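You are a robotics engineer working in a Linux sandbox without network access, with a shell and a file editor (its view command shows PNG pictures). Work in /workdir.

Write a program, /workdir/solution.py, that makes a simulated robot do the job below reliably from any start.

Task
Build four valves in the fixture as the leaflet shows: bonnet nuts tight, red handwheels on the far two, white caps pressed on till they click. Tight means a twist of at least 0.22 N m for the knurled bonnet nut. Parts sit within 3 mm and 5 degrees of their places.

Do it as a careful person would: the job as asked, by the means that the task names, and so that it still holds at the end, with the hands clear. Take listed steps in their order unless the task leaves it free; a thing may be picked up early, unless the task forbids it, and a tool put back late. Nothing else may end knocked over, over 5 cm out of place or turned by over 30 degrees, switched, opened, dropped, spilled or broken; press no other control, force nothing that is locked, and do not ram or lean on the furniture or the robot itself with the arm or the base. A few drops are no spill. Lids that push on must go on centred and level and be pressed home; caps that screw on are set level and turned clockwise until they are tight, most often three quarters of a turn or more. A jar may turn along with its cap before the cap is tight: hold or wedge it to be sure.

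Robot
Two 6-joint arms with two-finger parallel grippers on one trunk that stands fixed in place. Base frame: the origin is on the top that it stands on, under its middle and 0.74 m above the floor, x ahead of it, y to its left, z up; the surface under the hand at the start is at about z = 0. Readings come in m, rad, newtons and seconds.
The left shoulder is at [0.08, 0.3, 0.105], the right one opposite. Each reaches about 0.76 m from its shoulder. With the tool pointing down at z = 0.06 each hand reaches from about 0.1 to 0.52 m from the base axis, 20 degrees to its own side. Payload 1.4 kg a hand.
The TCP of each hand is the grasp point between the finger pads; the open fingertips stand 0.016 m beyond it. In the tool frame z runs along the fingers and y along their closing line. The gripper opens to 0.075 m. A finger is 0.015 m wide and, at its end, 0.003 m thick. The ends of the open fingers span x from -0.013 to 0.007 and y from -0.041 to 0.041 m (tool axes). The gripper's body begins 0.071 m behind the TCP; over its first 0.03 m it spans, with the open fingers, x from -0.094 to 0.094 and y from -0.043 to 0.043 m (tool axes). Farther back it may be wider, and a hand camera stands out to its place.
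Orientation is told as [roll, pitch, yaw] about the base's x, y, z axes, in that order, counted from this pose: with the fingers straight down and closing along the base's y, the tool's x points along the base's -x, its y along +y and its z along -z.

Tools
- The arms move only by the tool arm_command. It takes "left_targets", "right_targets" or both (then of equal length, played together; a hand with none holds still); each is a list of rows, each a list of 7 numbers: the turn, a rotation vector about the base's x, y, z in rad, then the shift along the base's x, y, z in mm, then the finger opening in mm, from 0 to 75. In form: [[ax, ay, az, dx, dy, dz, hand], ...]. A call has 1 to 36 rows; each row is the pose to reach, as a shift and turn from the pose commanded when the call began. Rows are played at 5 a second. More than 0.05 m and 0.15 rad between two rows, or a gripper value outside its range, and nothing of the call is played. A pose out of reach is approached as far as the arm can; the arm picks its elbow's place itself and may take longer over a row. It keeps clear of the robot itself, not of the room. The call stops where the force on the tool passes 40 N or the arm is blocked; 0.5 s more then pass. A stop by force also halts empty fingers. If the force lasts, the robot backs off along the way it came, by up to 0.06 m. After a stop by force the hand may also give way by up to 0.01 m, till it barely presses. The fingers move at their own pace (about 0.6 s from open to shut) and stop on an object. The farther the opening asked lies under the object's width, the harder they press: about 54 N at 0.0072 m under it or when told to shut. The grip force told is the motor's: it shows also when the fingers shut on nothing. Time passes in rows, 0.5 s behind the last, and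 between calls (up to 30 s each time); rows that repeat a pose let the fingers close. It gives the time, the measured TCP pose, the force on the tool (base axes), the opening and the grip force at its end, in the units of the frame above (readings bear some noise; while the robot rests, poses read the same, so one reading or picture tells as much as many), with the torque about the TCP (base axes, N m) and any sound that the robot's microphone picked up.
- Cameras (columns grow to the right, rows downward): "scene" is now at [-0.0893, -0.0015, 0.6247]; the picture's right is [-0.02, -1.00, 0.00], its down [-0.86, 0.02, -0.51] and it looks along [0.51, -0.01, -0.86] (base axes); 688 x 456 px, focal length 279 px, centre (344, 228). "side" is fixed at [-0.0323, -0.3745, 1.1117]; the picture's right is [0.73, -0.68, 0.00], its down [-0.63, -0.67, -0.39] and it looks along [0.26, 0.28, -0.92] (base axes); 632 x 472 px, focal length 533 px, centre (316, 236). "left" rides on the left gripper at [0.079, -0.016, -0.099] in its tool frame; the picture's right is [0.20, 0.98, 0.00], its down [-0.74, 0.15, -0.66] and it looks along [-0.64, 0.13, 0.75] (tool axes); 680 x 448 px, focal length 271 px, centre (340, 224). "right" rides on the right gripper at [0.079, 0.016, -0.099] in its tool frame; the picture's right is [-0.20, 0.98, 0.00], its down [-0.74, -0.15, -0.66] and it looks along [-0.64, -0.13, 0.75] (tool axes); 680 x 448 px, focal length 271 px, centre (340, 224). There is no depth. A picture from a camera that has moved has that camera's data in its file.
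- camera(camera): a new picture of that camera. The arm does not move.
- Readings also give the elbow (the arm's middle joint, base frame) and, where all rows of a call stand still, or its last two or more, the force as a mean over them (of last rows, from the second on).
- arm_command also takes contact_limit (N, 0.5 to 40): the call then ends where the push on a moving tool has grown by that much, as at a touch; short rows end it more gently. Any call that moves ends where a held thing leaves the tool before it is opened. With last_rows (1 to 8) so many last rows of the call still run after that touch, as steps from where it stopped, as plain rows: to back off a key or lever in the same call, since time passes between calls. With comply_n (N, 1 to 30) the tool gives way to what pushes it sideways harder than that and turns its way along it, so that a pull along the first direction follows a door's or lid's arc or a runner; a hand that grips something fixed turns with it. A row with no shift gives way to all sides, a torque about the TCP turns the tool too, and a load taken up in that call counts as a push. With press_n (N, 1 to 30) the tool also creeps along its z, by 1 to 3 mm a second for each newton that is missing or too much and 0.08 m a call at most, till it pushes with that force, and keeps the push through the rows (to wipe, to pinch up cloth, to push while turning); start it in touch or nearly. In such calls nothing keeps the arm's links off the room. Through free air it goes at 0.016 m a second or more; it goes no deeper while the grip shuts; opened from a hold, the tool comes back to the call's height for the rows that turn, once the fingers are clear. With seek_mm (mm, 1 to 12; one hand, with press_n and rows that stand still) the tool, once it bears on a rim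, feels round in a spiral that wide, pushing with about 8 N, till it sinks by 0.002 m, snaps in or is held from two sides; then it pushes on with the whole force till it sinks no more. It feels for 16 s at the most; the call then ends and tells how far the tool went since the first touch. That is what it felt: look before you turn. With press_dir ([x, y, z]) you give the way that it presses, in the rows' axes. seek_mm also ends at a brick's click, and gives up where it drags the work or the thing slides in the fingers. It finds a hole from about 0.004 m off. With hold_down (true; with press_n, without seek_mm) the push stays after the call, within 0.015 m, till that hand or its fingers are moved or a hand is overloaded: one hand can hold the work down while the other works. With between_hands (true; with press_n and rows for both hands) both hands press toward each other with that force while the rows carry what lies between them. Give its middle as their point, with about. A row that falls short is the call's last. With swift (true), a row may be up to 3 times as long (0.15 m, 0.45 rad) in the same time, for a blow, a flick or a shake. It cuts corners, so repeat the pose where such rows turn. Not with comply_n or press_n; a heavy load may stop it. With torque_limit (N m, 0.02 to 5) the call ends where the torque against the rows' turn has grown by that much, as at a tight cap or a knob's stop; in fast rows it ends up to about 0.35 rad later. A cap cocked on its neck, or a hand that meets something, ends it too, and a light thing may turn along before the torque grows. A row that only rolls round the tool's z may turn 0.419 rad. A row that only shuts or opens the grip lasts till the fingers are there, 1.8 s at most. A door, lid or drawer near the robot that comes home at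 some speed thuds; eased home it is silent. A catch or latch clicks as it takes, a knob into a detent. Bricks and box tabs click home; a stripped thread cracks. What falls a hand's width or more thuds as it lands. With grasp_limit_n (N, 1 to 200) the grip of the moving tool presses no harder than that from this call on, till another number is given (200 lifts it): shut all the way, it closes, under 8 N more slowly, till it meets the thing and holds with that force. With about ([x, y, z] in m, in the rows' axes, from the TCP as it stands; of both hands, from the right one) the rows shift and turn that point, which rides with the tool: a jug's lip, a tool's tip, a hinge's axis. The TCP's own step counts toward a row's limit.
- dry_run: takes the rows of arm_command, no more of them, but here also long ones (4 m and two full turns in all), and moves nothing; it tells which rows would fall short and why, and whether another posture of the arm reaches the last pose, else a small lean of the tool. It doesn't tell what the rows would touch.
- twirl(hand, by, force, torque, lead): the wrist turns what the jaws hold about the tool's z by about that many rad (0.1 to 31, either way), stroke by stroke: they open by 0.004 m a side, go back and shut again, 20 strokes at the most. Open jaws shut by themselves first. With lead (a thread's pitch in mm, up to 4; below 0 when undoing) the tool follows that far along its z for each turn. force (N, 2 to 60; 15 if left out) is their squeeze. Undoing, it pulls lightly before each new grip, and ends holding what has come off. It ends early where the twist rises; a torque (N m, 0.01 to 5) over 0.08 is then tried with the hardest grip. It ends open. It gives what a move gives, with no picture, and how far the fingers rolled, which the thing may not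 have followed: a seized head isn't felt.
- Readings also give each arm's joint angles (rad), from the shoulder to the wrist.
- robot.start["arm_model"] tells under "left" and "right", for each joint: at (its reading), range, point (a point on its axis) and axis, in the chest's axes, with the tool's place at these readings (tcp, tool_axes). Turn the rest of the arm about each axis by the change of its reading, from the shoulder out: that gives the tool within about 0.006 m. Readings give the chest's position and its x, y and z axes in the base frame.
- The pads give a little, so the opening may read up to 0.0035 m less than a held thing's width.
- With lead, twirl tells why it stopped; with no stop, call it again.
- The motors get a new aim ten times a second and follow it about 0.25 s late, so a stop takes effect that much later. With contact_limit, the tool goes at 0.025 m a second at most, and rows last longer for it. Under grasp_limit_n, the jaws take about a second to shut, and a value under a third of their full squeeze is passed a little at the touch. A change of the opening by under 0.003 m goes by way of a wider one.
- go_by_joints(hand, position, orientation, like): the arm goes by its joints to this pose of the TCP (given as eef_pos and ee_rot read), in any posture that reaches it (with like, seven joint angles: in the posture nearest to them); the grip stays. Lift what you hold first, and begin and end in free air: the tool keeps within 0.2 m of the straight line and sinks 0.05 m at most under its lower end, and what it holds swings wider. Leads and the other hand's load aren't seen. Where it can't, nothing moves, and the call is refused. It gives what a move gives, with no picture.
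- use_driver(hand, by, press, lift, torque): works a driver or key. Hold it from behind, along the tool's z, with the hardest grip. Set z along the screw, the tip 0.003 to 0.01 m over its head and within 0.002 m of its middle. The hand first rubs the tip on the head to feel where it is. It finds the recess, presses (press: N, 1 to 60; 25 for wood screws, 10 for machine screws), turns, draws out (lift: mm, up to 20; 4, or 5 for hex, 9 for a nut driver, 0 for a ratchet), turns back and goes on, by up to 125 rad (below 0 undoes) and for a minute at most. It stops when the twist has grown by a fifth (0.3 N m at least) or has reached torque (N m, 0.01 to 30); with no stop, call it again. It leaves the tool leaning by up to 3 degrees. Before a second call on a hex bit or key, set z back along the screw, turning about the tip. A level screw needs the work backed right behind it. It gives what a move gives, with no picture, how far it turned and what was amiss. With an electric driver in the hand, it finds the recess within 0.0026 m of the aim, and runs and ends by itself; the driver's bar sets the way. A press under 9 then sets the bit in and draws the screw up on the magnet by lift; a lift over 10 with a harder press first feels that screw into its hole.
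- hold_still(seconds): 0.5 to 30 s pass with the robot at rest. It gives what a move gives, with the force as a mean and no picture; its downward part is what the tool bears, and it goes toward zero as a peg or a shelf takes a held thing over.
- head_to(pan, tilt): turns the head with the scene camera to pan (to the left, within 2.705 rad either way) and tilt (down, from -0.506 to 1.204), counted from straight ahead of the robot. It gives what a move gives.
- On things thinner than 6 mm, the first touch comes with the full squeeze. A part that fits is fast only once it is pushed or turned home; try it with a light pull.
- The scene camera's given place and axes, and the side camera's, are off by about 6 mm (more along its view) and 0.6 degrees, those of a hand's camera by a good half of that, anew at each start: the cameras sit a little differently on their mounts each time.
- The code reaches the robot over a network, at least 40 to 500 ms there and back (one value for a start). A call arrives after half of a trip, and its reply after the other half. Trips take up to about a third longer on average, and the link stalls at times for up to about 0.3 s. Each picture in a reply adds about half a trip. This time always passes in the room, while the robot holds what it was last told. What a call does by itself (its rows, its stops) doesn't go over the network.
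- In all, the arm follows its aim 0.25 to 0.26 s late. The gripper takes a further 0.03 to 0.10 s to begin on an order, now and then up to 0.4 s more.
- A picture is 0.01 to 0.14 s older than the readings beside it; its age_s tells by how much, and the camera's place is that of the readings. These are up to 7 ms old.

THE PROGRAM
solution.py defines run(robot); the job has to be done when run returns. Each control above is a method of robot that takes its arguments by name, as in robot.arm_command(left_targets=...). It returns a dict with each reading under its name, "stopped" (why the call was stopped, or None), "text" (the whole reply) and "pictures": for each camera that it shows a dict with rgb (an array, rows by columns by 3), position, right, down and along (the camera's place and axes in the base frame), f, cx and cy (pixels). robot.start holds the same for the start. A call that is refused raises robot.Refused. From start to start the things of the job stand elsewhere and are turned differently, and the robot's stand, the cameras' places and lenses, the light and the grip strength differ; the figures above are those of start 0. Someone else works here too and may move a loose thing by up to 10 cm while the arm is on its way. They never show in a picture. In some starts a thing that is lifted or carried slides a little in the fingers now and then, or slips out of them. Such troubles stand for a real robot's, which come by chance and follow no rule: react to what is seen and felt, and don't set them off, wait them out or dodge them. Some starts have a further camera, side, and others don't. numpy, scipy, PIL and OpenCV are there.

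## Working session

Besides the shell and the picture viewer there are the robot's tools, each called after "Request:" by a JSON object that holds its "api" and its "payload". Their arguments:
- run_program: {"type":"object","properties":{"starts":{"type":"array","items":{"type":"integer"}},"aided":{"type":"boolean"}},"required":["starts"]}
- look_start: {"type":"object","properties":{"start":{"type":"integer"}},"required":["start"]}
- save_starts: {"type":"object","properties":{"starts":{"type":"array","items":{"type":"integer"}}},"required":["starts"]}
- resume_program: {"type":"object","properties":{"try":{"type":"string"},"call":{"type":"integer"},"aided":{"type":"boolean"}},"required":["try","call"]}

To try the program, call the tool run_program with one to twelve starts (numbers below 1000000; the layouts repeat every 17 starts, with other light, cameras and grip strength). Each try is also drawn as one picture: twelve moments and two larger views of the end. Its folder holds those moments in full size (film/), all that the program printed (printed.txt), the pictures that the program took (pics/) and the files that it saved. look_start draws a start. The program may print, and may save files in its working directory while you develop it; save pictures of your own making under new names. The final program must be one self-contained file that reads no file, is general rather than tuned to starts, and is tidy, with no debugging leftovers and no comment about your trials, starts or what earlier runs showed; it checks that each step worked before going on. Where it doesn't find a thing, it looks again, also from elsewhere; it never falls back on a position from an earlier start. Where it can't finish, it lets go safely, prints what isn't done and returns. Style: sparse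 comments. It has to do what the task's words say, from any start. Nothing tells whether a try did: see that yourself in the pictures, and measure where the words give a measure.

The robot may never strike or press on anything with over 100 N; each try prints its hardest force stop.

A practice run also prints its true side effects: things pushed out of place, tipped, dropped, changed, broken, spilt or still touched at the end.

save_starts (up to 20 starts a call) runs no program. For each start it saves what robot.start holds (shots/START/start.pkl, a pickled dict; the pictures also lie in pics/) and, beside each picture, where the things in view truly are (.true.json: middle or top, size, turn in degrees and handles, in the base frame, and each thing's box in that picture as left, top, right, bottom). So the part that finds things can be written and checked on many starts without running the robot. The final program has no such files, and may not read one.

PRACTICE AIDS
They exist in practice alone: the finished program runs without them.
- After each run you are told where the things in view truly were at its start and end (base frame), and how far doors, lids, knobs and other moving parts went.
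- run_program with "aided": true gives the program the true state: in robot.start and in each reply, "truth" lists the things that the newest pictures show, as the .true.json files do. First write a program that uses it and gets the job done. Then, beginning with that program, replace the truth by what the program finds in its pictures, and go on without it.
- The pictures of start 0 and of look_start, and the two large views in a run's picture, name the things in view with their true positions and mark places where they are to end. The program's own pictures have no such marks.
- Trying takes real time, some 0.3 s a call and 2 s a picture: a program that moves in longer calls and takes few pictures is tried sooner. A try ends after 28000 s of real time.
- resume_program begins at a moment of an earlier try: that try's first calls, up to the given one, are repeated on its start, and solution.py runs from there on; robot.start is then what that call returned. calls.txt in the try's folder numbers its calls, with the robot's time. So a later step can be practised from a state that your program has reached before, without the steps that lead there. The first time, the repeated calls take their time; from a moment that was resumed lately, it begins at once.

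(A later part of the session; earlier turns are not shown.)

```bash
cd /workdir; cat src/c_bench.py
```

```text
# ---------------------------------------------------------------- what stands on the bench

HUES = {"body": "grey", "spindle": "brass", "nut": "brass", "red wheel": "red", "blue wheel": "blue", "cap": "grey"}
NEAR = 0.0015  # metres a pixel, below which a part's edges can be fitted
YAWS = turn(np.radians(np.arange(0, 360, 15))[:, None] * UP)
RACK = np.array([[-0.102, -0.023, 0], [0.102, 0.023, 0.021]])
LEAFLET = np.array([[0, -0.215, 0], [0.12, 0.215, 0.31]])
PRINT = np.array([[0.004, -0.208, 0], [0.01, 0.208, 0.31]])
POST = np.array([[0.008, 0, 0], [-0.1, 0, 0.54]])
POST_FOOT = np.array([[-0.048, -0.048, 0], [0.048, 0.048, 0.05]])
ARM_FOOT = np.array([[-0.036, -0.102, 0], [0.036, 0.102, 0.015]])


class Thing:
    def __init__(self, kind, T, merit=0.0, eye=None):
        self.kind, self.shape, self.T, self.merit = kind, SHAPES[kind], T, merit
        self.eye = self.middle + UP if eye is None else eye
        self.origin, self.failures, self.fast, self.face_seen = T, 0, False, False

    @property
    def middle(self):
        return apply(self.T, self.shape.middle)

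    @property
    def upright(self):
        return tilt_of(self.T) < 0.35

    def hulls(self):
        return [apply(self.T, hull) for hull in self.shape.hulls]

    def check_face(self, view, free):
        """Turns a flat part's pose over if the picture shows its other face."""
        right = face_is_right(view, self.shape, self.T, free)
        self.face_seen |= right is not None
        if not (self.face_seen or self.T[2, 2] > -0.9 or not self.shape.hollow if right is None else right):
            self.T = sharpen(view, self.shape, flipped(self.shape, self.T), free)[0]
        return self


def ways_to_lie(shape, rarity):
    """Orientations of a part that stands (0), has fallen over (1) or leans on something (2), in groups of one kind."""
    leaning = [(tilt, side) for tilt in np.radians(np.arange(22, 180, 22))
               for side in np.arange(0, 6.2, 7 if shape.round else 0.4 / np.sin(tilt))]
    return [YAWS[:1 if shape.round and not tilt else None] @ tipped(tilt, side) for tilt, side in ([(0, 0)], shape.falls, leaning)[rarity]]


def outlines(mask, radius):
    return list(cv2.findContours(cv2.morphologyEx(mask, cv2.MORPH_OPEN, disc(radius)), cv2.RETR_EXTERNAL, cv2.CHAIN_APPROX_NONE)[0])


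class Blob:
    """A patch of one hue, cut out of a picture at a coarse scale."""

    def __init__(self, view, mask, free, pixel):
        x, y, w, h = cv2.boundingRect(mask)
        self.view, self.pixel, self.middle = view, pixel, np.array([x + w / 2, y + h / 2])
        self.scale, size = min(1, 60 / (w + h)), np.array([w, h]) + max(w, h) + 12
        self.origin = self.middle - size / 2
        warp = np.c_[np.eye(2), -self.origin] * self.scale
        self.mask, self.free = (cv2.warpAffine(m.astype(np.float32), warp, (size * self.scale).astype(int)) for m in (mask, free))
        self.centre = tuple(np.array(self.mask.shape) // 2)

    def overlaps(self, shape, T):
        """How well the part's outline matches the blob under each shift. In a near picture the blob may hold other parts too."""
        drawn = np.zeros(2 * np.array(self.mask.shape), np.float32)
        pixels = (self.view.project(apply(T, shape.points)) - self.origin) * self.scale * 2 + 0.5
        for hull in (np.clip(pixels, -999, 999) * 16).astype(np.int32).reshape(len(shape.hulls), -1, 2):
            cv2.fillConvexPoly(drawn, cv2.convexHull(hull), 1, shift=4)
        drawn = cv2.resize(drawn, self.mask.shape[::-1], interpolation=cv2.INTER_AREA)
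        wider = cv2.dilate(drawn, disc(1 + int(0.003 * self.scale / self.pixel)))
        inside, near, seen = (cv2.filter2D(image, -1, kernel, borderType=cv2.BORDER_CONSTANT)
                              for image, kernel in ((self.mask, drawn), (self.mask, wider), (self.free, drawn)))
        stray, share = (self.mask.sum() - near) * (0.2 if self.pixel < NEAR else 1), seen / (drawn.sum() + 1)
        return np.where(share > 0.5, inside / (seen + near - inside + stray + 1) * np.abs(share) ** 0.3, 0)

    def match(self, shape, R, level):
        """Rests a part on a level under the blob; gives the overlap of the two outlines and the pose."""
        height = level + (R @ shape.middle)[2] - (shape.points @ R[2]).min()
        _, overlap, _, best = cv2.minMaxLoc(self.overlaps(shape, shape.resting(R, self.view.on_level(self.middle, height), level)))
        shift = np.subtract(best, self.centre[::-1]) / self.scale
        return overlap, shape.resting(R, self.view.on_level(self.middle + shift, height), level)


def refit(view, shape, T, spread, free, axes=np.eye(3)):
    """Fits a part's edges near a pose, with the spread of turns and shifts given in the axes. Gives the pose, the share
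    of its edges that fit, and the weight of that evidence."""
    frame, camera = pose(axes), view.T
    T, view.T = inv(frame) @ T, inv(frame) @ camera
    pixel = np.linalg.norm(T[:3, 3] - view.T[:3, 3]) / view.f
    shifts = grid(2, min(1, 1.2 * pixel / max(spread[3:])), np.diag(spread[3:])[np.argsort(spread[3:])[1:]])
    start, _ = best_shift(view, shape.edges, T, shifts, free)
    T, share, count = fit_edges(view, shape.edges, T, spread, free, start, apply(T, UP * shape.grip), (3, 2, 1.5, 1.5))
    view.T = camera
    return frame @ T, share * min(1, count / 20), count * (1 - 0.55 / max(share, 0.1))


def flipped(shape, T):
    return T @ pose(rot_y(np.pi), 2 * shape.middle)


def face_is_right(view, shape, T, free):
    """Whether a flat part shows the face, hollow or closed, that its pose turns to the camera; None if neither shows well."""
    sight = apply(inv(T), view.T[:3, 3]) - shape.middle
    if not shape.hollow or abs(unit(sight)[2]) < 0.35 or np.linalg.norm(sight) / view.f > NEAR:
        return None
    face, *radii = shape.hollow
    expected = (face > shape.middle[2]) == (sight[2] > 0)
    rings = [view.project(apply(T, shape.circle(np.eye(3), r, face if expected else shape.top - face, 0, 24)[:, :3])) for r in radii]
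    seen = np.all([sample(free, ring, cv2.INTER_NEAREST) for ring in rings], 0)
    if seen.sum() < 10:
        return None
    inner, outer = (sample(view.soft, ring[seen]).mean(1) + 5 for ring in rings)
    return (np.percentile(inner / outer, 25) < 0.81) == expected


def sharpen(view, shape, T, free, play=0.003, lean=0.007):
    """Refines the pose of a resting part; it may be turned a little, or lean in the rack."""
    turns = []
    if not shape.round or abs(T[2, 2]) < 0.85:
        turns = np.outer([-0.1, 0.1], UP)
    elif shape is SHAPES["spindle"] and tilt_of(T) > 0.08 - 25 * T[2, 3]:
        turns, lean = grid(0.14, 0.14), 0.05
    guesses = [(T, 0)] + [(moved(T, np.r_[vector, 0, 0, 0], T[:3, 3]), 3) for vector in turns]
    spread = [lean, lean, 0.07, play, play, 0.001 + 0.03 * lean]
    fits = [(refit(view, shape, guess, spread, free), doubt) for guess, doubt in guesses]
    return max(fits, key=lambda fit: fit[0][2] - fit[1])[0][:2]


def identify(blob, kinds, level, free, thorough):
    """The part that explains a blob best, or None."""
    view, pixel, best = blob.view, blob.pixel, (0.0, None)
    for rarity, good_enough in enumerate((1.23, 0.97, 0)[:2 + thorough]):
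        tried = []
        for kind in kinds:
            for group in ways_to_lie(SHAPES[kind], rarity):
                matches = [(*blob.match(SHAPES[kind], R, level(kind)), kind) for R in group]
                tried += [match for k, match in enumerate(matches) if matches[k - 1][0] <= match[0] >= matches[k + 1 - len(group)][0]]
        tried.sort(key=lambda match: -match[0])
        for overlap, T, kind in tried[:2 + 5 * rarity]:
            if overlap > max(0.5, tried[0][0] - 0.12):
                shape, share = SHAPES[kind], 0.55
                if pixel < NEAR:
                    guesses = [T, flipped(shape, T)] if shape.hollow and not rarity else [T]
                    T, share = max((sharpen(view, shape, guess, free, 0.0015 + pixel, (0.007, 0.02, 0.12)[rarity]) for guess in guesses),
                                   key=lambda fit: fit[1])
                    overlap = blob.overlaps(shape, T)[blob.centre]
                score = 0.75 * (overlap + share) - (0.02 + 40 * pixel) * rarity
                dbg("cand", rarity, kind, np.degrees(tilt_of(T)), overlap, share) if VERBOSE else 0  # DEV
                if score > best[0] and overlap + share > 1.13 + 0.05 * rarity:
                    best = score, Thing(kind, T, score - 250 * pixel, view.T[:3, 3])
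        if best[0] > good_enough:
            break
    return best[1] and best[1].check_face(view, free)


def box_distance(points, box):
    beyond = np.maximum(box[0] - points, points - box[1])
    return np.linalg.norm(np.maximum(beyond, 0), axis=-1) + np.minimum(beyond.max(-1), 0)


def rod_distance(points, a, b):
    along = np.clip(((points - a) * (b - a)).sum(-1) / ((b - a) ** 2).sum(-1), 0, 1)
    return np.linalg.norm(points - a - along[..., None] * (b - a), axis=-1)


def arm_rods(joints):
    """An arm's links as (end, end, radius), from its joint places."""
    foot = joints[..., 0, :] * [1, 1, 0]
    links = ((1, 2, 0.042), (2, 3, 0.045), (3, 4, 0.045), (4, 6, 0.09))
    return [(foot, joints[..., 0, :], 0.043)] + [(joints[..., i, :], joints[..., j, :], radius) for i, j, radius in links]


class Bench:
    def __init__(self, fixture):
        self.fixture = fixture
        self.leaflet = self.rack = None
        self.loose, self.built, self.arms = [], [[] for _ in NESTS], []

    def stand(self):
        """Where the robot's base frame lies in the bench's."""
        return pose(p=np.mean([arm.foot() for arm in self.arms], 0) - [BASES["left"][0], 0, 0])

    def boxes(self):
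        blocks = np.array([BLOCKS[:, 0].min(0), BLOCKS[:, 1].max(0)])
        boxes = {"plate": (self.fixture, PLATE), "lugs": (self.fixture, LUGS), "blocks": (self.fixture, blocks),
                 "leaflet": (self.leaflet, LEAFLET), "print": (self.leaflet, PRINT), "rack": (self.rack, RACK),
                 "post": (self.stand(), POST_FOOT), **{arm.side: (pose(p=arm.foot()), ARM_FOOT) for arm in self.arms}}
        return {name: (T, box) for name, (T, box) in boxes.items() if T is not None}

    def hulls(self, names, margin=0.004):
        return [apply(T, corners(box + [[-margin], [margin]])) for name, (T, box) in self.boxes().items() if name in names]

    def post(self):
        return *apply(self.stand(), POST), 0.028

    def mounted(self):
        return [thing for stack in self.built for thing in stack]

    def level(self, place, kind):
        """The height of what a part would stand on here; a spindle sinks into the rack."""
        in_rack = (0.005, 0.002) if kind == "spindle" else (0.02, -0.006)
        for T, box, height, margin in ((self.rack, RACK, *in_rack), (self.fixture, PLATE, PLATE_TOP, -0.006)):
            if T is not None and box_distance(apply(inv(T), place)[:2], box[:, :2]) < margin:
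                return height
        return 0.0

    def grounded(self, view, thing):
        """An upright part's pose, moved along the line of sight onto what it stands on: its size tells its distance poorly."""
        sight = unit(view.T[:3, 3] - apply(thing.T, UP * thing.shape.grip))
        level = self.level(thing.middle, thing.kind)
        height = apply(thing.T, UP * thing.shape.foot)[2] - level
        sure = thing.upright and level == 0 and sight[2] > 0.4 and -0.008 < height < 0.004
        return pose(p=-sight / sight[2] * height * sure) @ thing.T

    def distance(self, points, ignore=()):
        """Distance of points from everything on the bench but the table and the robot, up to 0.1 m."""
        nearest = np.full(points.shape[:-1], 0.1)
        for T, box in self.boxes().values():
            nearest = np.minimum(nearest, box_distance(apply(inv(T), points), box))
        for thing in self.loose + self.mounted():
            near = np.abs(points - thing.middle).max(-1) < 0.11
            if thing not in ignore and near.any():
                nearest[near] = np.minimum(nearest[near], thing.shape.distance(apply(inv(thing.T), points[near])))
        return nearest

    def robot_hulls(self, view):
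        ball = unit(grid(1, 1, np.eye(3)))
        rods = [rod for arm in self.arms for rod in arm_rods(arm.joint_places(arm.q))]
        rods = [(a, b, r) for a, b, r in rods if rod_distance(view.T[:3, 3], a, b) > r + 0.05] + [self.post()]
        loads = [hull for arm in self.arms for hull in arm.load_hulls()]
        return [np.vstack([a + ball * r, b + ball * r]) for a, b, r in rods] + loads

    def note_leaflet(self, view):
        white = view.colours()["white"] & view.without(self.robot_hulls(view))
        for contour in sorted(cv2.findContours(white, cv2.RETR_EXTERNAL, cv2.CHAIN_APPROX_SIMPLE)[0], key=cv2.contourArea)[:-4:-1]:
            ring = view.on_level(cv2.approxPolyDP(cv2.convexHull(contour), 4, True)[:, 0], 0)
            edges = [(a, b) for a, b in zip(ring, np.roll(ring, 1, 0)) if 0.36 < abs(a[1] - b[1]) < gap(a, b) < 0.5]
            if edges:
                a, b = sorted(min(edges, key=lambda e: e[0][0] + e[1][0]), key=lambda p: p[1])
                if 0.3 < a[0] < 0.9:
                    self.leaflet = pose(rot_z(np.arctan2(a[0] - b[0], b[1] - a[1])) @ rot_y(0.55), (a + b) / 2 - [0.008, 0, 0])
                    return

    def note_rack(self, view):
        masks = view.colours()
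        clear = view.without(self.hulls(self.boxes(), 0) + self.robot_hulls(view))
        clear &= 1 - cv2.morphologyEx(1 - masks["mat"], cv2.MORPH_OPEN, disc(20))
        rack, score = find_pattern(view, clear * (masks["slate"] + masks["grey"] - masks["white"]), RACK[None], 12)
        self.rack = rack if score > 0.55 else None

    def note(self, view, around=None):
        """Brings the list of loose parts up to date with a picture; gives the parts that it shows."""
        masks = view.colours()
        built = [hull for thing in self.mounted() for hull in thing.hulls()]
        clear = view.without(self.hulls(["print"], 0) + self.robot_hulls(view) + built, 2)
        low = view.T[2, 3] < 0.4
        fittings = [apply(self.fixture, corners(box + [[-0.002], [0.002]])) for box in (*BLOCKS, LABEL)]
        plate = view.cover([apply(self.fixture, corners(PLATE)[1::2])]) * low
        bare = clear & view.without(fittings, 2) & (plate | view.without(self.hulls(set(self.boxes()) - {"rack"}), 1))
        masks["grey"] = masks["pale"] & (1 - view.plain(masks["grey"]) * low)
        for thing in list(self.loose):
            drawn = view.cover(thing.hulls())
            close = np.linalg.norm(thing.middle - view.T[:3, 3]) < 0.4
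            if close and sample(clear, view.project(thing.shape.points), cv2.INTER_NEAREST).mean() > 0.7:
                if (drawn & clear & masks[HUES[thing.kind]]).sum() < 0.1 * (drawn & clear).sum():
                    self.loose.remove(thing)
        seen = [thing for hue in ("brass", "red", "blue", "grey")
                for thing in self.parts_in(view, hue, masks, bare if hue == "grey" else clear, around)]
        return [self.merge(thing, around is not None) for thing in seen]

    def parts_in(self, view, hue, masks, free, around):
        mask = cv2.morphologyEx(masks[hue] & free, cv2.MORPH_CLOSE, disc(5 if hue == "brass" else 1)) & (1 - masks["mat"] | masks["dark"] | masks["pale"])
        contours = outlines(cv2.morphologyEx(mask, cv2.MORPH_CLOSE, disc(1)), 1)
        whole = len(contours)
        for k, contour in enumerate(contours):
            place = view.on_level((contour.min(0) + contour.max(0))[0] / 2, 0.02)
            distance = np.linalg.norm(place - view.T[:3, 3])
            rays = unit(view.on_level(contour[::2, 0], 0.02) - view.T[:3, 3])
            size, pixel = np.linalg.norm(np.ptp(rays, axis=0)) * distance, distance / view.f
            kinds = [kind for kind, shape in SHAPES.items()
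                     if HUES[kind] == hue and 0.4 < size / np.linalg.norm(np.ptp(shape.points, axis=0)) < 1.4 + 0.6 * (pixel < NEAR)]
            if (not kinds or rays[:, 2].mean() > -0.35 or min(gap(place, base) for base in BASES.values()) > 0.75
                    or place[0] < -0.1 or (around is not None and gap(place, around) > 0.13)):
                continue
            patch = cv2.drawContours(np.zeros_like(mask), [contour], 0, 1, -1) & free
            area = patch.sum()
            if area * pixel ** 2 < 0.00008 or (hue == "grey" and (patch & masks["white"]).sum() < (0.03 if "body" in kinds else 0.15) * area):
                continue
            sought = around is not None and gap(place, around) < 0.05 and pixel < 0.001
            thing = identify(Blob(view, patch, free, pixel), kinds, lambda kind: self.level(place, kind), free, sought)
            if thing and (k < whole or thing.merit > 0.85):
                yield thing
                free = free & view.without(thing.hulls(), 2)
                contours += outlines(patch & free, 3) * int(pixel < NEAR)

    def merge(self, new, fresh):
        """Two sightings are of one part if the line of sight of the poorer passes through the better."""
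        for old in sorted(self.loose, key=lambda old: gap(old.middle, new.middle)):
            poorer, better = sorted((old, new), key=lambda thing: thing.merit)
            radius = max(old.shape.radius, new.shape.radius)
            in_line = rod_distance(better.middle, poorer.eye, poorer.middle) < 0.008 + radius and poorer.merit < 0.85
            neighbours = old.kind == new.kind and gap(old.eye, new.eye) == 0
            if HUES[old.kind] == HUES[new.kind] and not neighbours and gap(old.middle, new.middle) < (0.04 if in_line else 0.008) + radius:
                fragment = new.shape.radius < old.shape.radius / 2
                if new.merit > old.merit - 0.25 * fresh + 0.6 * fragment:
                    if old.kind == new.kind and old.face_seen > new.face_seen and old.T[:, 2] @ new.T[:, 2] < -0.8:
                        new.T = flipped(new.shape, new.T)
                    old.kind, old.shape, old.T, old.merit, old.eye = new.kind, new.shape, new.T, new.merit, new.eye
                    old.face_seen |= new.face_seen
                return old
        self.loose.append(new)
        return new
```

```bash
cd /workdir; cat src/d_arm.py src/e_survey.py
```

```text
# ---------------------------------------------------------------- one arm

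STIFFNESS = np.array([80, 80, 80, 10, 10, 10])
ERROR_MEAN = np.array([0, -0.015, 0] + [0] * 9)
ERROR_SPREAD = np.array([0.008, 0.01, 0.02, 0.015, 0.015, 0.008] + [0.01] * 3 + [0.06] * 3)


class Trouble(Exception):
    """A step went wrong and has to be tried afresh."""


class NoWay(Trouble):
    """The arm cannot get there, and has not moved."""


def sag(q):
    return np.sin(q @ np.array([[0, 0, 0], [1, 1, 0], [0, 1, 0], [0, 1, 0], [0, 0, 1], [0, 0, 0]])) @ \
        np.array([[0, 0.006, 0, 0, 0, 0], [0, 0, 0, -0.01, 0, 0], [0, 0, 0, 0, -0.008, 0]])


class Arm:
    """Poses are true ones, in the bench's frame. The arm's errors (base pose, joint zeros) are learnt from pictures
    of the fixture."""

    def __init__(self, robot, side):
        self.robot, self.side, self.outward = robot, side, 1 if side == "left" else -1
        self.bench = self.held = None
        self.clicked, self.barred = False, []
        self.read(robot.start)
        self.aim, self.opening = self.reading, min(self.width, 0.075)
        self.mount = self.told_mount = inv(self.reading) @ View(robot.start["pictures"][side]).T
        self.sightings, self.drift = [], np.eye(4)
        self.use_errors(ERROR_MEAN)
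        self.rest = np.array([1.65 * self.outward, 0.2, -0.15, -0.15, 0, 0])

    def read(self, reply):
        self.reply = reply
        for sound in re.findall("snap|click|pop", str(reply.get("heard"))):
            self.clicked = sound != "pop"
        self.reading = pose(Rotation.from_euler("xyz", reply[self.side + "_ee_rot"]).as_matrix() @ DOWN, reply[self.side + "_eef_pos"])
        self.q, self.width = inverse(self.side, self.reading), reply[self.side + "_gripper_width"]

    def use_errors(self, errors):
        self.errors, self.base = errors, moved(np.eye(4), errors[:6], BASES[self.side] * [1, 1, 0] + [0.25, 0, 0])

    def true_poses(self, postures):
        postures = np.asarray(postures)
        T, joints = chain(self.side, postures + self.errors[6:] + sag(postures))
        return self.drift @ self.base @ T, apply(self.drift @ self.base, joints)

    @property
    def T(self):
        return self.true_poses([self.q])[0][0]

    def joint_places(self, q):
        return self.true_poses([q])[1][0]

    def foot(self):
        return apply(self.base, BASES[self.side]) * [1, 1, 0]

    def load_hulls(self):
        return [apply(self.T, hull) for hull in self.held.hulls()] if self.held else []

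    def posture(self, T):
        q = inverse(self.side, inv(self.drift @ self.base) @ np.asarray(T)) - self.errors[6:]
        return q - sag(q - sag(q))

    def learn(self, camera):
        self.sightings.append((self.q, camera @ inv(self.mount)))
        postures, seen = (np.array(column) for column in zip(*self.sightings))

        def misfit(errors):
            self.use_errors(errors)
            T = self.true_poses(postures)[0]
            return np.r_[turn_of(T[:, :3, :3] @ seen[:, :3, :3].transpose(0, 2, 1)).ravel() / 0.004,
                         (T - seen)[:, :3, 3].ravel() / 0.001, (errors - ERROR_MEAN) / ERROR_SPREAD]

        self.drift = np.eye(4)
        self.use_errors(least_squares(misfit, self.errors, x_scale=ERROR_SPREAD, loss="soft_l1", f_scale=2, max_nfev=20).x)

    # ---- seeing

    def look(self):
        """A picture from the hand's camera, taken once the arm has come to rest."""
        for _ in range(4):
            view = View(self.robot.camera(camera=self.side)["pictures"][self.side])
            reading = view.T @ inv(self.told_mount)
            if np.linalg.norm((reading - self.reading)[:3, 3]) < 0.0009:
                break
            self.reading, self.q = reading, inverse(self.side, reading)
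        view.T = self.mount
        view.free = view.without(hand_hulls(self.width), 2)
        view.T = self.T @ self.mount
        return view

    def fit_mount(self):
        """Finds where the camera sits on the hand from the outline of the open fingers."""
        view = View(self.robot.camera(camera=self.side)["pictures"][self.side])
        view.T = np.eye(4)
        rows = open_finger_edges(self.width)
        shifts = grid(1, 0.2, np.diag([0.005, 0.005, 0.014]))
        start, _ = best_shift(view, lambda eye: rows, inv(self.mount), shifts, view.free)
        T, share, _ = fit_edges(view, lambda eye: rows, inv(self.mount), [0.004] * 3 + [0.002, 0.002, 0.005], view.free,
                                start, np.zeros(3))
        return share, inv(T)

    def sight_fixture(self, view, rough=False):
        """The camera's true pose as the fixture's blocks show it, or None."""
        hulls = [hull for thing in self.bench.mounted() + self.bench.loose for hull in thing.hulls()]
        free = view.without(hulls + self.load_hulls())
        tries = [(np.zeros(3), 0.008)] * (not rough) + [(np.zeros(3), 0.04)] + [(0.06 * s * d, 0.04) for d in np.eye(3) for s in (1, -1)]
        best = (None, 0.5, 0)
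        for lean, reach in tries:
            guess = moved(self.bench.fixture, np.r_[lean, 0, 0, 0], view.T[:3, 3])
            start, _ = best_shift(view, block_edges, guess, grid(reach, 0.002), free)
            fit = fit_edges(view, block_edges, self.bench.fixture, np.repeat([0.1, 0.03] if rough else [0.01, 0.003], 3), free,
                            start, self.T[:3, 3], (10, 8, 6) * rough + (4, 3, 2, 1.5, 1.5))
            if fit[1] > best[1] and fit[2] > 35:
                best = fit
            if best[1] > 0.68:
                break
        return None if best[0] is None else self.bench.fixture @ inv(best[0]) @ view.T

    def look_at_fixture(self):
        """A picture whose pose, like the arm's from now on, is set right by the fixture if it shows."""
        view = self.look()
        camera = self.sight_fixture(view)
        dbg("sight", None if camera is None else (apply(camera @ inv(view.T), self.T[:3, 3]) - self.T[:3, 3]) * 1000)  # DEV
        if camera is not None:
            self.drift, view.T = camera @ inv(view.T) @ self.drift, camera
        return view

    # ---- moving

    def rows(self, path):
        turns, shifts = turn_of(path[:, :3, :3] @ self.aim[:3, :3].T), path[:, :3, 3] - self.aim[:3, 3]
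        return np.c_[turns, shifts * 1000, np.full(len(path), self.opening * 1000)]

    def rehearse(self, postures):
        """How many of the postures the robot would get through, as it keeps clear of itself."""
        rows = self.rows(chain(self.side, postures)[0])
        for last, row in zip(rows, rows[1:]):
            axis = unit(row[:3])
            row[:3] += 2 * np.pi * axis * np.round((last - row)[:3] @ axis / (2 * np.pi))
        short = re.search(r"short: row (\d+)", self.robot.dry_run(**{self.side + "_targets": rows.tolist()})["text"])
        return int(short[1]) - 1 if short else len(rows)

    def play(self, postures, opening=None, **options):
        """Sends one row per posture; tells whether all of them ran."""
        self.opening = self.opening if opening is None else min(opening, 0.075)
        path, last = [], self.aim
        for T in chain(self.side, np.asarray(postures))[0]:
            steps = max(np.linalg.norm(T[:3, 3] - last[:3, 3]) / 0.048, np.linalg.norm(turn_of(T[:3, :3] @ last[:3, :3].T)) / 0.145)
            path += between(last, T, int(steps) + 1)
            last = T
        for k in range(0, len(path), 36):
            rows = self.rows(np.array(path[k:k + 36])).tolist()
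            self.read(self.robot.arm_command(**{self.side + "_targets": rows}, **options))
            stopped = self.reply["stopped"] or "out of reach" in self.reply["text"]
            self.aim = self.reading if stopped else path[k:k + 36][-1]
            if self.held and (self.width < 0.002 or "left the tool" in str(stopped)):
                kind, self.held = self.held.kind, None
                raise Trouble(f"the {kind} slipped out of the fingers")
            if stopped:
                return False
        return True

    def aimed(self):
        return self.true_poses([inverse(self.side, self.aim)])[0][0]

    def follow(self, path, opening=None, **options):
        postures = self.posture(path)
        if slack(postures).min() < -0.01:
            raise Trouble("the way is out of reach")
        return self.play(postures, opening, **options)

    def line(self, T, step=0.01, opening=None, **options):
        start = self.aimed()
        return self.follow(between(start, T, int(np.linalg.norm(T[:3, 3] - start[:3, 3]) / step) + 1), opening, **options)

    def grip(self, opening, **options):
        return self.play([inverse(self.side, self.aim)], opening, **options)

    def settle(self, T, tolerance, point=(0, 0, 0), tries=6):
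        """Nudges the command until a point of the tool is where the pose has it, for the joints stick and give."""
        for k in range(tries):
            miss = apply(T, point) - apply(self.T, point)
            if np.linalg.norm(miss * [1, 1, 0.6]) < tolerance:
                return True
            self.follow([pose(p=miss * 0.85) @ self.aimed()])
        return False

    def room(self, postures, width, ignore=()):
        """For each posture the hand's distance from things and from the table, and the arm's from the rest of the robot."""
        T, joints = self.true_poses(postures)
        balls = hand_balls(width, self.mount[:, 3])
        if self.held and not ignore:
            balls = np.vstack([np.pad(apply(self.held.T, self.held.shape.points[::5]), ((0, 0), (0, 1))), balls])
        points, radii = np.einsum("nij,bj->nbi", T[:, :3, :3], balls[:, :3]) + T[:, None, :3, 3], balls[:, 3]
        nearest = self.bench.distance(points, ignore) - radii
        column, upper_arm = arm_rods(joints[:, None])[:2]
        rods = [rod for arm in self.bench.arms if arm is not self for rod in arm_rods(arm.joint_places(arm.rest))]
        rods += [self.bench.post(), column]
        for a, b, radius in rods + [upper_arm]:
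            nearest = np.minimum(nearest, 3 * (rod_distance(points, a, b) - radius - radii))
        limb = np.hstack([points[:, :-2], np.linspace(joints[:, 2], joints[:, 3], 5, axis=1)])
        apart = [(rod_distance(limb, a, b) - radius - np.r_[radii[:-2], [0.06] * 5]).min(1) for a, b, radius in rods]
        return nearest.min(1), (points[..., 2] - radii).min(1), np.min(apart, 0)

    def raised(self, q, height, leeway=0.12):
        """A posture near q with the hand at that height: the tool leans, and draws in, as far as needed."""
        T = self.true_poses([q])[0][0]
        if T[2, 3] >= height:
            return q
        outward, across = rot_z(q[0]).T[:2]
        tries = np.array(sorted(itertools.product(np.arange(0, 0.7, 0.03), np.arange(0, leeway + 0.001, 0.015)),
                                key=lambda t: t[0] + 14 * t[1]))
        postures = self.posture(poses(turn(-tries[:, :1] * across) @ T[:3, :3], [*T[:2, 3], height] - tries[:, 1:] * outward))
        good = slack(postures) > 0.015
        return postures[good.argmax()] if good.any() else q

    def ways(self, start, goal):
        for height in (0.09, 0.12, 0.15, 0.18, 0.21)[bool(self.held):]:
            a, b = self.raised(start, height), self.raised(goal, height)
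            yield [start, a, b, goal]
        for shoulder in (0.1, 0.45):
            c, d = (np.array([q[0], shoulder, -0.15 - shoulder, -0.1, 0, q[5]]) for q in (a, b))
            yield from ([start, a, (c + d) / 2, b, goal], [start, a, c, d, b, goal], [start, a, c * 0.7, d * 0.7, b, goal])
        low = [self.raised(q, 0.09) for q in (start, goal)]
        for k, change in enumerate(np.random.default_rng(0).normal(0, [0.3, 0.2, 0.2, 0.1, 0.1, 0.7], (60, 2, 6))):
            yield [start, low[0], *np.clip([a, b] + change * (1 + k % 3) / 2, LOW + 0.05, HIGH - 0.05), low[1], goal]

    def clear_ways(self, goal, width):
        """Ways over and around things to a posture, in fine steps: those with room to spare, then the narrow ones."""
        narrow = []
        for way in self.ways(inverse(self.side, self.aim), goal):
            fine = np.vstack([np.linspace(p, q, 2 + int(np.abs(p - q).max() / 0.03)) for p, q in zip(way, way[1:])])
            room = (np.transpose(self.room(fine, width)) * [1, 1, 0.6]).min(1)
            T = chain(self.side, fine)[0]
            ends = [room[k] + 0.25 * np.linalg.norm(T[:, :3, 3] - T[k, :3, 3], axis=1) - 0.004 for k in (0, -1)]
            spare = (room - np.minimum(np.minimum(*ends), 0.018)).min()
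            if spare >= 0:
                yield fine
            elif room.min() > min(room[0] - 0.002, room[-1] - 0.002, 0.005):
                narrow.append((spare, fine))
        yield from (fine for _, fine in sorted(narrow, key=lambda way: -way[0]))

    def paced(self, fine):
        T = chain(self.side, fine)[0]
        shifts = np.linalg.norm(np.diff(T[:, :3, 3], axis=0), axis=1)
        turns = np.linalg.norm(turn_of(T[1:, :3, :3] @ T[:-1, :3, :3].transpose(0, 2, 1)), axis=1)
        stride = 0.018 if self.held else 0.04
        rows = np.r_[0, np.cumsum(np.max([shifts / stride, turns / 0.14, np.abs(np.diff(fine, axis=0)).max(1) / 0.2], 0) + 1e-9)]
        ticks = np.r_[np.arange(0.5, rows[-1] - 1.3, 1), np.maximum(rows[-1] - [1.0, 0.45, 0.12, 0], 0)]
        return np.transpose([np.interp(ticks, rows, angles) for angles in fine.T])

    def travel(self, goal, opening=None, then=None):
        """Goes to a posture, provided that the arm can also go on from there to the next one."""
        if slack(goal) < -0.01:
            raise NoWay("the place is out of reach")
        onward = np.linspace(goal, goal if then is None else then, 4)
        for fine in itertools.islice(self.clear_ways(goal, max(self.width, opening or 0)), 10):
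            way = self.paced(fine)
            trial = np.vstack([way[::1 + len(way) // 32], onward])
            count = self.rehearse(trial) if self.room(trial, self.width)[2].min() < 0.085 else len(trial)
            if count == len(trial):
                if not self.play(way, opening):
                    raise Trouble("the arm was stopped on its way")
                return
            if count >= len(trial) - 6:
                break
        self.barred.append(onward[-1])
        raise NoWay("no clear way")

    def hover(self, tool, height, opening=None, leeway=0.12, back=0.0):
        """Goes to a height over a tool pose, or over a point so far behind it."""
        low, behind = self.posture([tool, tool @ pose(p=-UP * back)])
        if slack(low) < 0:
            raise NoWay("the place is out of reach")
        self.travel(self.raised(behind if slack(behind) > 0.02 else low, height, leeway), opening, low)

    def rise(self, height):
        goal = self.true_poses([self.raised(self.posture(self.aimed()), self.T[2, 3] + height)])[0][0]
        if not (self.line(goal, 0.012) or self.line(goal, 0.006)):
            raise Trouble("the hand is caught")

    def yielding(self, force, point):
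        """How far the joints give under a force at a point of the tool."""
        T = self.true_poses(self.q + np.eye(7, 6) * 1e-5)[0]
        places = T[:, :3, :3] @ point + T[:, :3, 3]
        return (places[:6] - places[6]) @ force / 1e-5 / STIFFNESS

    def parked(self):
        return np.abs(self.q - self.rest).max() < 0.1

    def park(self):
        if not self.parked():
            self.travel(self.rest)


# ---------------------------------------------------------------- first look round


def blocks_in_view(arm, T):
    """For tool poses, how many of the fixture's blocks the hand's camera sees beside the fingers."""
    cameras = T @ arm.mount
    local = np.einsum("nji,nbj->nbi", cameras[:, :3, :3], apply(arm.bench.fixture, BLOCKS.mean(1)) - cameras[:, None, :3, 3])
    u, v = np.abs(local[..., 0] / local[..., 2]), local[..., 1] / local[..., 2]
    return ((local[..., 2] > 0) & (u < 1.15) & (v > -0.76) & (v < np.minimum(u - 0.35, 0.3))).sum(1)


def lookout(bearing, reach=0.0, roll=0.0):
    """A posture with the hand high over the bench."""
    return np.array([bearing, reach - 0.2, 0.32 - 1.3 * reach, -0.2, 0, roll])


def head_view(robot, pan, tilt):
    robot.head_to(pan=float(pan), tilt=tilt)
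    return View(robot.camera(camera="scene")["pictures"]["scene"])


def open_bench(robot, arms):
    """Swings both arms aside, high over the parts, and finds the fixture and the leaflet with the head's camera."""
    for arm in arms:
        up, high, aside = arm.raised(arm.q, 0.15), lookout(arm.q[0]), lookout(arm.rest[0] / 2)
        arm.play(np.vstack([np.linspace(arm.q, up, 3)[1:], np.linspace(up, high, 7)[1:]]), 0.075)
        fits = [arm.fit_mount()]
        for q in (aside, arm.rest):
            arm.play(np.linspace(arm.q, q, 8)[1:])
            if max(fit[0] for fit in fits) < 0.85:
                fits.append(arm.fit_mount())
        arm.mount = max(fits, key=lambda fit: fit[0])[1]
    for pan in (0, 0.6, -0.6):
        view = head_view(robot, pan, 0.95)
        fixture, score = find_pattern(view, np.log(view.soft.min(2) + 15), BLOCKS, 5)
        if score > 0.5:
            break
    else:
        raise Trouble("the fixture is not in sight")
    view = head_view(robot, np.arctan2(fixture[1, 3], fixture[0, 3] + 0.3), 0.85)
    start, _ = best_shift(view, block_edges, fixture, grid(0.012, 0.002), view.free)
    bench = Bench(fit_edges(view, block_edges, start, [1e-5, 1e-5, 0.03, 0.01, 0.01, 1e-6], view.free, reaches=(1.5, 1.5))[0])
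    bench.arms = arms
    for arm in arms:
        arm.bench = bench
    bench.note_leaflet(view)
    bench.note_rack(view)
    bench.note(view)
    return bench


def look_round(robot, bench):
    for pan in (-0.6, 0.6, 0):
        bench.note(head_view(robot, pan, 1.15))


def visit(arm, q, opening=None):
    """Goes to a posture for a look, if there is room; tells whether it did."""
    if np.min(arm.room([q], arm.width)) > 0.025:
        with contextlib.suppress(NoWay):
            arm.travel(q, opening)
            return True
    return False


def calibrate(arm):
    """Shows the fixture to the hand's camera in postures that differ as much as may be, and learns the arm's errors."""
    low, high = [-2, -0.3, -0.9, -0.5, -0.3, -1.7], [2, 0.8, 0.5, -0.1, 0.3, 1.7]
    postures = np.random.default_rng(1).uniform(low, high, (6000, 6))
    T = arm.true_poses(postures)[0]
    distance = gap((T @ arm.mount)[:, :3, 3], arm.bench.fixture[:3, 3])
    good = (T[:, 2, 3] > 0.125) & (T[:, 2, 3] < 0.21) & (T[:, 2, 2] < -0.9) & (T[:, 0, 3] > 0.12)
    good &= blocks_in_view(arm, T) >= 11
    postures = postures[good][np.argsort(distance[good])[:150]]
    postures = postures[np.min(arm.room(postures, 0.075), 0) > 0.045]
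    chosen = [postures[0]]
    while len(chosen) < 10:
        apart = np.linalg.norm((postures[:, None] - np.array(chosen)) * [2, 1, 1, 2, 2, 1], axis=2).min(1)
        chosen.append(postures[apart.argmax()])
    for q in sorted(chosen[:6], key=lambda q: -arm.outward * (q[0] + q[5])) + chosen[6:]:
        if len(arm.sightings) == 6:
            break
        camera = arm.sight_fixture(arm.look(), rough=True) if visit(arm, q, 0.01) else None
        if camera is not None:
            arm.learn(camera)
    if len(arm.sightings) < 3:
        raise Trouble(f"the {arm.side} hand's camera does not find the fixture")


def sweep(arm, reach=0.0, roll=1.3):
    """Looks over one arm's side of the bench with its hand's camera."""
    for bearing in np.linspace(-1.25, 1.7, 7):
        if visit(arm, lookout(arm.outward * bearing, reach, -arm.outward * roll), 0.01):
            arm.bench.note(arm.look())
    arm.park()


def look_near(arm, place):
    """Looks at a place from high up and from two sides."""
    base = BASES[arm.side]
    bearing = np.clip(heading(place - base) * arm.outward, -1.25, 2) * arm.outward
    for roll in (1.3, -1.3):
        if visit(arm, lookout(bearing, np.clip(4 * (gap(place, base) - 0.28), 0, 0.8), roll)):
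            arm.bench.note(arm.look())
```

```bash
cd /workdir; cat src/f_plan.py src/h_main.py
```

```text
# ---------------------------------------------------------------- choosing grasps and moves

PAD, FINGERTIP = np.array([-0.002, 0, 0.008]), np.array([0, 0, 0.016])
LEANS = turn(np.arange(-8, 11)[:, None] * np.pi / 32 * np.array([0, -1, 0]))
SEATS = {"body": 0.0266, "spindle": 0.0433, "nut": 0.063, "red wheel": 0.0832, "blue wheel": 0.0832, "cap": 0.0965}
ENTRIES = {"body": 0.013, "spindle": 0.0215, "nut": 0.010, "red wheel": 0.024, "blue wheel": 0.024, "cap": 0.011}
PATIENCE = 9
TIP = SEATS["spindle"] + SHAPES["spindle"].top


def seat_of(bench, kind, nest):
    return bench.fixture @ pose(p=[*NESTS[nest], SEATS[kind]])


def span(thing):
    return thing.shape.width + 0.018


def grip_point(thing, grip, approach):
    """Where the pads go for one of a part's grips, coming along the given directions."""
    axis, place, _ = grip
    if thing.upright:
        point = apply(thing.T, axis * place)
        return np.r_[point[:2], max(point[2], 0.013)]
    point = apply(thing.T, UP * 0.0075 if thing.shape.hollow else axis * place)
    return point + approach * max(0.0125 - point[2], 0) / approach[..., 2:]


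def grip_of(shape, hold):
    return min(shape.grips, key=lambda grip: np.linalg.norm(grip[0] * grip[1] - apply(hold, PAD)))


def hold_costs(arm, tools, width, rise, ignore, extra=0.0, limit=None):
    """What speaks against each tool pose; infinite where it, or the way up from it, is blocked or out of reach. With a limit,
    only so many of the likeliest are examined."""
    low, high = arm.posture(tools), arm.posture(lifted(tools, rise))
    reach, costs = np.minimum(slack(low), slack(high)), np.full(len(tools), np.inf)
    rough = extra + ((tools[:, 2, 0] + 0.19) / 0.25) ** 2 + low[:, 5] ** 2 / 8 + 0.04 / np.maximum(reach, 1e-4)
    balls = hand_balls(width, arm.mount[:, 3])
    height = (tools[:, 2, :3] @ balls[:, :3].T - balls[:, 3]).min(1) + tools[:, 2, 3]
    good = (reach > 0.025) & (np.abs(tools[:, 2, 1]) < 0.3) & (height > 0) & np.isfinite(rough)
    for q in arm.barred:
        good &= np.abs((low - q) * [2, 2, 2, 1, 1, 0.5]).max(1) > 0.15
    good = np.flatnonzero(good)[np.argsort(rough[good])[:limit]]
    if len(good):
        room, _, apart = np.minimum(arm.room(low[good], width, ignore), arm.room(high[good], width, ignore))
        cost = rough[good] + 0.015 / np.maximum(room, 1e-4) + (np.maximum(0.065 - apart, 0) / 0.01) ** 2
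        costs[good] = np.where((room > 0.002) & (apart > 0.01), cost, np.inf)
    return costs


def fingers_free(shape, holds, width):
    """Whether, in each hold, nothing wider than the gripped place comes between the fingers."""
    x, y, z = np.einsum("npi,nij->jnp", shape.points - holds[:, None, :3, 3], holds[:, :3, :3])
    return ~((np.abs(y) > width / 2 + 0.002) & (z < 0.018) & (x < 0.009) & (x > 0.81 * z - 0.021)).any(1)


def grasps(arm, thing):
    """Ways to take a loose part, cheapest first: costs, and holds (tool poses in the part's frame)."""
    tools, extra = [], []
    for k, grip in enumerate(thing.shape.grips[:1 if thing.upright else None]):
        axis = thing.T[:3, :3] @ grip[0]
        yaws = rot_z(heading(thing.T[:, 1])) @ YAWS if abs(axis[2]) > 0.93 else rot_z(heading(axis)) @ YAWS[::12]
        R = (yaws[:, None] @ LEANS @ DOWN).reshape(-1, 3, 3)
        tools.append(poses(R, grip_point(thing, grip, R[:, :, 2]) - R @ PAD))
        cost = 0.1 * (1 - R[:, :, 1] @ arm.T[:3, 1]) + (R[:, :, 1] @ axis / 0.1) ** 2 + 5 * (k > 0)
        extra.append(np.where(thing.upright or fingers_free(thing.shape, inv(thing.T) @ tools[-1], grip[2]), cost, np.inf))
    tools = np.vstack(tools)
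    costs = hold_costs(arm, tools, span(thing), 0.012, [thing], np.hstack(extra))
    order = np.argsort(costs)[:np.isfinite(costs).sum()]
    if thing.shape.round:
        order = order[np.sort(np.unique(np.round(thing.T[:3, 2] @ tools[order, :3, :3] / 0.07), axis=0, return_index=True)[1])]
    return costs[order], inv(thing.T) @ tools[order]


def into_nest(arm, thing, costs, holds, nest):
    """The cheapest move that brings a part into a nest: cost, hold, the part's final pose, nest."""
    ends = seat_of(arm.bench, thing.kind, nest) @ poses(YAWS if thing.shape.round else YAWS[:1], (0, 0, 0))
    tools = (ends @ holds[:, None]).reshape(-1, 4, 4)
    extra = np.where(np.abs(tools[:, 2, 0] + 0.2) < 0.27, np.repeat(costs, len(ends)) / 2, np.inf)
    total = 2 * hold_costs(arm, tools, span(thing) - 0.006, ENTRIES[thing.kind] + 0.005, [thing] + arm.bench.built[nest], extra)
    k = total.argmin()
    return total[k], holds[k // len(ends)], ends[k % len(ends)], nest


def stages(thing, hold):
    """Orientations in which a part may be let go, with their costs: upright or so nearly that it tips upright, a stage nearer
    to that, or as it lies."""
    if thing.upright:
        return [(np.eye(3), 0)]
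    shape, side = thing.shape, heading(hold[:, 2])
    sole = shape.points[shape.points[:, 2] < shape.foot + 0.0012]
    tipping = np.arctan2((sole @ rot_z(side))[:, 0].max(), shape.middle[2] - shape.foot)
    found = [(tipped(share * tipping, side), cost) for share, cost in ((0, 0), (0.25, 4), (0.5, 10), (0.65, 16), (0.8, 26))]
    if shape.hollow and tilt_of(thing.T) > 2:
        found += [(tipped(tilt, side), cost) for tilt, cost in ((1.57, 40), (1.68, 46))]
    return found + [(thing.T[:3, :3], 100)]


def free_spots(arm, thing, taker, count):
    """Places on the table, with their costs, that this arm and the one based at the taker reach easily."""
    spots = grid(0.56, 0.02) + [0.3, 0, 0.01]
    spots = spots[np.abs(spots[:, 0] - 0.28) < 0.21]
    room = arm.bench.distance(spots, [thing]) - thing.shape.radius
    costs = sum(((gap(spots, base) - 0.3) / 0.12) ** 2 for base in (taker, BASES[arm.side])) + 0.08 / np.maximum(room, 1e-4)
    costs += (np.maximum(np.abs(spots[:, 1]) - 0.3, 0) / 0.1) ** 2 + (np.maximum(0.12 - spots[:, 0], 0) / 0.02) ** 2
    costs[(room < 0.015) | (gap(spots, taker) > 0.46)] = np.inf
    for _ in range(count):
        spot, cost = spots[costs.argmin()], costs.min()
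        costs[gap(spots, spot) < 0.05] = np.inf
        if np.isfinite(cost):
            yield spot, cost


def righting_costs(arm, thing, spot):
    """For each of the yaws, the cost of taking a part that lies at the spot from its top end, as is needed to stand it up."""
    R = (YAWS[:, None] @ rot_y(0.72) @ YAWS[::12] @ DOWN).reshape(-1, 3, 3)
    costs = hold_costs(arm, poses(R, spot + UP * 0.003 - R @ PAD), span(thing), 0.012, [thing]).reshape(-1, 2).min(1)
    return np.max([np.roll(costs, k) for k in (-1, 0, 1)], 0)


def relay(arm, thing, costs, holds, nest):
    """The cheapest move to a place on the table from which a part can be taken on toward the nest, as a list of one or none."""
    shape, goal, moves = thing.shape, seat_of(arm.bench, thing.kind, nest), []
    taker = min(BASES.values(), key=lambda base: gap(base, goal[:3, 3])) if thing.upright else BASES[arm.side]
    ways = [(cost + extra, hold, R) for cost, hold in zip(costs[:120], holds) for R, extra in stages(thing, hold) if R[2] @ hold[:3, 2] < -0.45]
    if not ways:
        return []
    costs, holds, R = (np.repeat(column, len(YAWS), 0) for column in zip(*ways))
    R = np.tile(YAWS, (len(ways), 1, 1)) @ R
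    ends = poses(R, np.c_[-(R @ shape.middle)[:, :2], np.repeat([-(shape.points @ way[2][2]).min() for way in ways], len(YAWS))])
    yaws, tops = (np.arctan2(R[:, 1, k], R[:, 0, k]) for k in (0, 2))
    for spot, cost in free_spots(arm, thing, taker, 5 if thing.upright else 14):
        easiest = heading(spot - taker) - heading(goal[:3, 3] - taker) + heading(goal[:, 0])
        onward = np.arccos(np.cos(yaws - easiest)) * (not shape.round)
        if not thing.upright:
            lying = np.minimum(righting_costs(arm, thing, spot), 60)[np.round(tops / np.radians(15)).astype(int)]
            onward = np.where(R[:, 2, 2] < 0.78, lying, onward)
        there = pose(p=spot * [1, 1, 0]) @ ends
        total = hold_costs(arm, there @ holds, span(thing), 0.012, [thing], costs + onward + cost, 400)
        k = total.argmin()
        if np.isfinite(total[k]):
            moves.append((20 + total[k] + 10 * gap(BASES[arm.side], arm.bench.fixture[:3, 3]), holds[k], there[k], None))
    return sorted(moves, key=lambda move: move[0])[:1]


def plan_with(arm, thing, nests):
    """Moves, cheapest first: into each nest that the arm can serve, else to a better place on the table."""
    costs, holds = grasps(arm, thing)
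    moves = [into_nest(arm, thing, costs, holds, nest) for nest in nests if len(holds) and thing.upright]
    return sorted((move for move in moves if np.isfinite(move[0])), key=lambda move: move[0]) or relay(arm, thing, costs, holds, nests[0])


def best_push(arm, thing):
    """A push with shut fingers that gets a part out of a cramped place: cost, first and last tool pose."""
    R = (YAWS[::2, None, None] @ LEANS[1::3, None] @ turn(np.outer([-0.28, 0, 0.28], [1, 0, 0])) @ DOWN).reshape(-1, 3, 3)
    centre, pushes = apply(thing.T, UP * min(thing.shape.grip, 0.02)) * [1, 1, 0] + 0.007 * UP, [(np.inf, None, None)]
    for way in YAWS[::2, :, 0]:
        track = centre + np.outer([0.02, 0.04, 0.06], way)
        if arm.bench.distance(track, [thing]).min() > thing.shape.radius:
            back = ((apply(thing.T, thing.shape.points) - centre) @ way).min() - 0.014
            ends = [poses(R, centre + way * (back + length) - R @ FINGERTIP) for length in (0, 0.07)]
            costs = sum(hold_costs(arm, tools, 0.0, 0.03, [thing]) for tools in ends)
            costs += ((gap([*BASES.values(), POST[0]], track[-1]).min() - 0.3) / 0.025) ** 2
            pushes.append((costs.min(), *(tools[costs.argmin()] for tools in ends)))
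    return min(pushes, key=lambda push: push[0])


def choose(bench, kind, nests):
    """The arm and the part to go for next: one that goes straight into few nests comes first."""
    things = [thing for thing in bench.loose if thing.kind == kind and thing.failures < PATIENCE]
    things.sort(key=lambda thing: thing.failures / 4 - thing.merit)
    options = []
    for thing in things[:len(nests) + 2]:
        plans = [(plan_with(arm, thing, nests), arm) for arm in bench.arms]
        served = {move[3] for moves, _ in plans for move in moves} - {None}
        doubt = 15 * thing.failures + 40 * (things.index(thing) >= len(nests))
        options += [(moves[0][0] + 3 * len(served) + doubt + arm.parked(), arm, thing) for moves, arm in plans if moves]
    options = options or [(best_push(arm, thing)[0], arm, thing) for thing in things[:len(nests)] for arm in bench.arms]
    return min([(np.inf, None, None)] + options, key=lambda option: option[0])[1:]


# ---------------------------------------------------------------- the job

STEPS = [(0, "body", range(4)), (1, "spindle", range(4)), (2, "nut", range(4)), (3, "red wheel", (0, 1)),
         (3, "blue wheel", (2, 3)), (4, "cap", range(4))]
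NEST_NAMES = ["far left", "far right", "near left", "near right"]


def seated(arm, nest, height=None):
    """Draws the hand back and looks whether the top part of a nest sits in its place."""
    thing = arm.bench.built[nest][-1]
    for rise in (0.05, 0.015, 0.015):
        arm.rise(rise)
        thing.T, thing.merit = fit_mounted(arm, arm.look_at_fixture(), thing.kind, nest, (0.0007, 0.003), height)
        if thing.merit > 0.4 and abs(thing.T[2, 3] - (height or SEATS[thing.kind])) < 0.0035:
            return True
    return False


def mount(arm, end, nest):
    arm.clicked = False
    insert(arm, end, nest)
    if arm.held.kind == "cap":
        press_home(arm)
    thing = release(arm)
    thing.T, thing.fast = seat_of(arm.bench, thing.kind, nest), thing.kind != "nut"
    arm.bench.built[nest].append(thing)
    if not (seated(arm, nest) or (thing.kind == "cap" and arm.clicked)):
        arm.bench.loose.append(arm.bench.built[nest].pop())
        raise Trouble(f"the {thing.kind} does not sit right")
    thing.failures = 0


def fetch(arm, thing, nests):
    """Takes a loose part into a nest, or a stage nearer to one."""
    def plan():
        moves = plan_with(arm, thing, nests)
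        return (tool_on(thing, moves[0][1]), *moves[0][1:]) if moves else (None,)

    if plan()[0] is None:
        dbg("PUSH")  # DEV
        thing.failures += 0.7
        return push_free(arm, thing)
    tool, hold, end, nest = approach(arm, thing, plan)
    dbg("plan", nest, end[:3, 3] * 1000, "lean", -tool[2, 0], -(end @ hold)[2, 0], "tilt", np.degrees(tilt_of(thing.T)), np.degrees(tilt_of(end)))  # DEV
    pick(arm, thing, hold)
    if nest is None:
        thing.failures += 0.5
        return set_down(arm, end)
    return mount(arm, end, nest)


def fasten(arm, nut, nests):
    screw_down(arm, nests[0])
    if not seated(arm, nests[0], TIGHT_NUT):
        nut.fast = False
        raise Trouble("the nut has not gone down")


def recover(arm):
    """Lifts the hand clear after a trouble, puts down what it holds and looks at the place again."""
    for _ in range(8):
        try:
            place = arm.T[:3, 3]
            arm.play([arm.q], None if arm.held else arm.width + 0.012 * (arm.opening < 0.005))
            with contextlib.suppress(Trouble):
                arm.rise(max(0.135 - place[2], 0.01) if place[2] > 0.06 else 0.05)
            if not arm.held:
                return look_near(arm, place)
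            moves = relay(arm, Thing(arm.held.kind, arm.T @ arm.held.T), [0], [inv(arm.held.T)], 0)
            return set_down(arm, moves[0][2] if moves else arm.held.origin)
        except Trouble as trouble:
            dbg("TROUBLE in recover", trouble)  # DEV
            print(f"{arm.side} arm: {trouble}")
    raise Trouble(f"the {arm.side} arm cannot free itself")


def search(bench, attempt):
    """Looks for parts with the head, then with each hand, from other places at each attempt."""
    for arm in bench.arms:
        arm.park()
    if attempt % 3 == 0:
        look_round(bench.arms[0].robot, bench)
    else:
        for arm in bench.arms:
            sweep(arm, *{1: (0.0, -1.3), 2: (0.6, 1.3), 4: (0.6, -1.3), 5: (0.3, 0.0)}[attempt])


def do_step(bench, level, kind, nests):
    searches = 0
    for arm in bench.arms:
        arm.barred.clear()
    for _ in range(60):
        checkpoint(bench)  # DEV
        for arm in bench.arms:
            arm.drift = np.eye(4)
        todo = [nest for nest in nests if not all(thing.fast for thing in bench.built[nest])]
        if todo:
            arm = max(bench.arms, key=lambda arm: len(stroke_turns(arm, todo[0])) - 5 * arm.parked())
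            work, thing = fasten, bench.built[todo[0]][-1]
        else:
            todo = [nest for nest in nests if len(bench.built[nest]) <= level]
            if not todo:
                return
            work, (arm, thing) = fetch, choose(bench, kind, todo)
        if thing.failures >= PATIENCE if thing else searches >= 6:
            break
        try:
            dbg(work.__name__.upper(), *((arm.side, kind, thing.middle * 1000) if thing else ("SEARCH", kind, [t.middle.round(3) for t in bench.loose if t.kind == kind])))  # DEV
            if thing:
                take_turn(arm)
                work(arm, thing, todo)
            else:
                searches += 1
                search(bench, searches - 1)
        except Trouble as trouble:
            dbg("TROUBLE", trouble)  # DEV
            print(f"{trouble}; trying again")
            if thing:
                thing.failures += 1
            for arm in bench.arms:
                if not arm.parked():
                    recover(arm)
    raise Trouble(f"not every {kind} could be found and fitted")


def report(bench):
    for level, kind, nests in STEPS:
        missing = [NEST_NAMES[nest] for nest in nests if not bench or sum(thing.fast for thing in bench.built[nest]) <= level]
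        print(f"{kind}: " + ("NOT DONE at " + ", ".join(missing) if missing else "done"))


def run(robot):
    arms, bench = [Arm(robot, side) for side in BASES], None
    try:
        bench = open_bench(robot, arms)
        look_round(robot, bench)
        for arm in arms:
            calibrate(arm)
            sweep(arm)
        for step in STEPS:
            do_step(bench, *step)
    except (Trouble, robot.Refused) as trouble:
        dbg("GIVING UP", trouble)  # DEV
        print(f"giving up: {trouble}")
    for arm in arms if bench else ():
        with contextlib.suppress(Trouble, robot.Refused):
            if arm.held:
                recover(arm)
            arm.park()
    report(bench)
```

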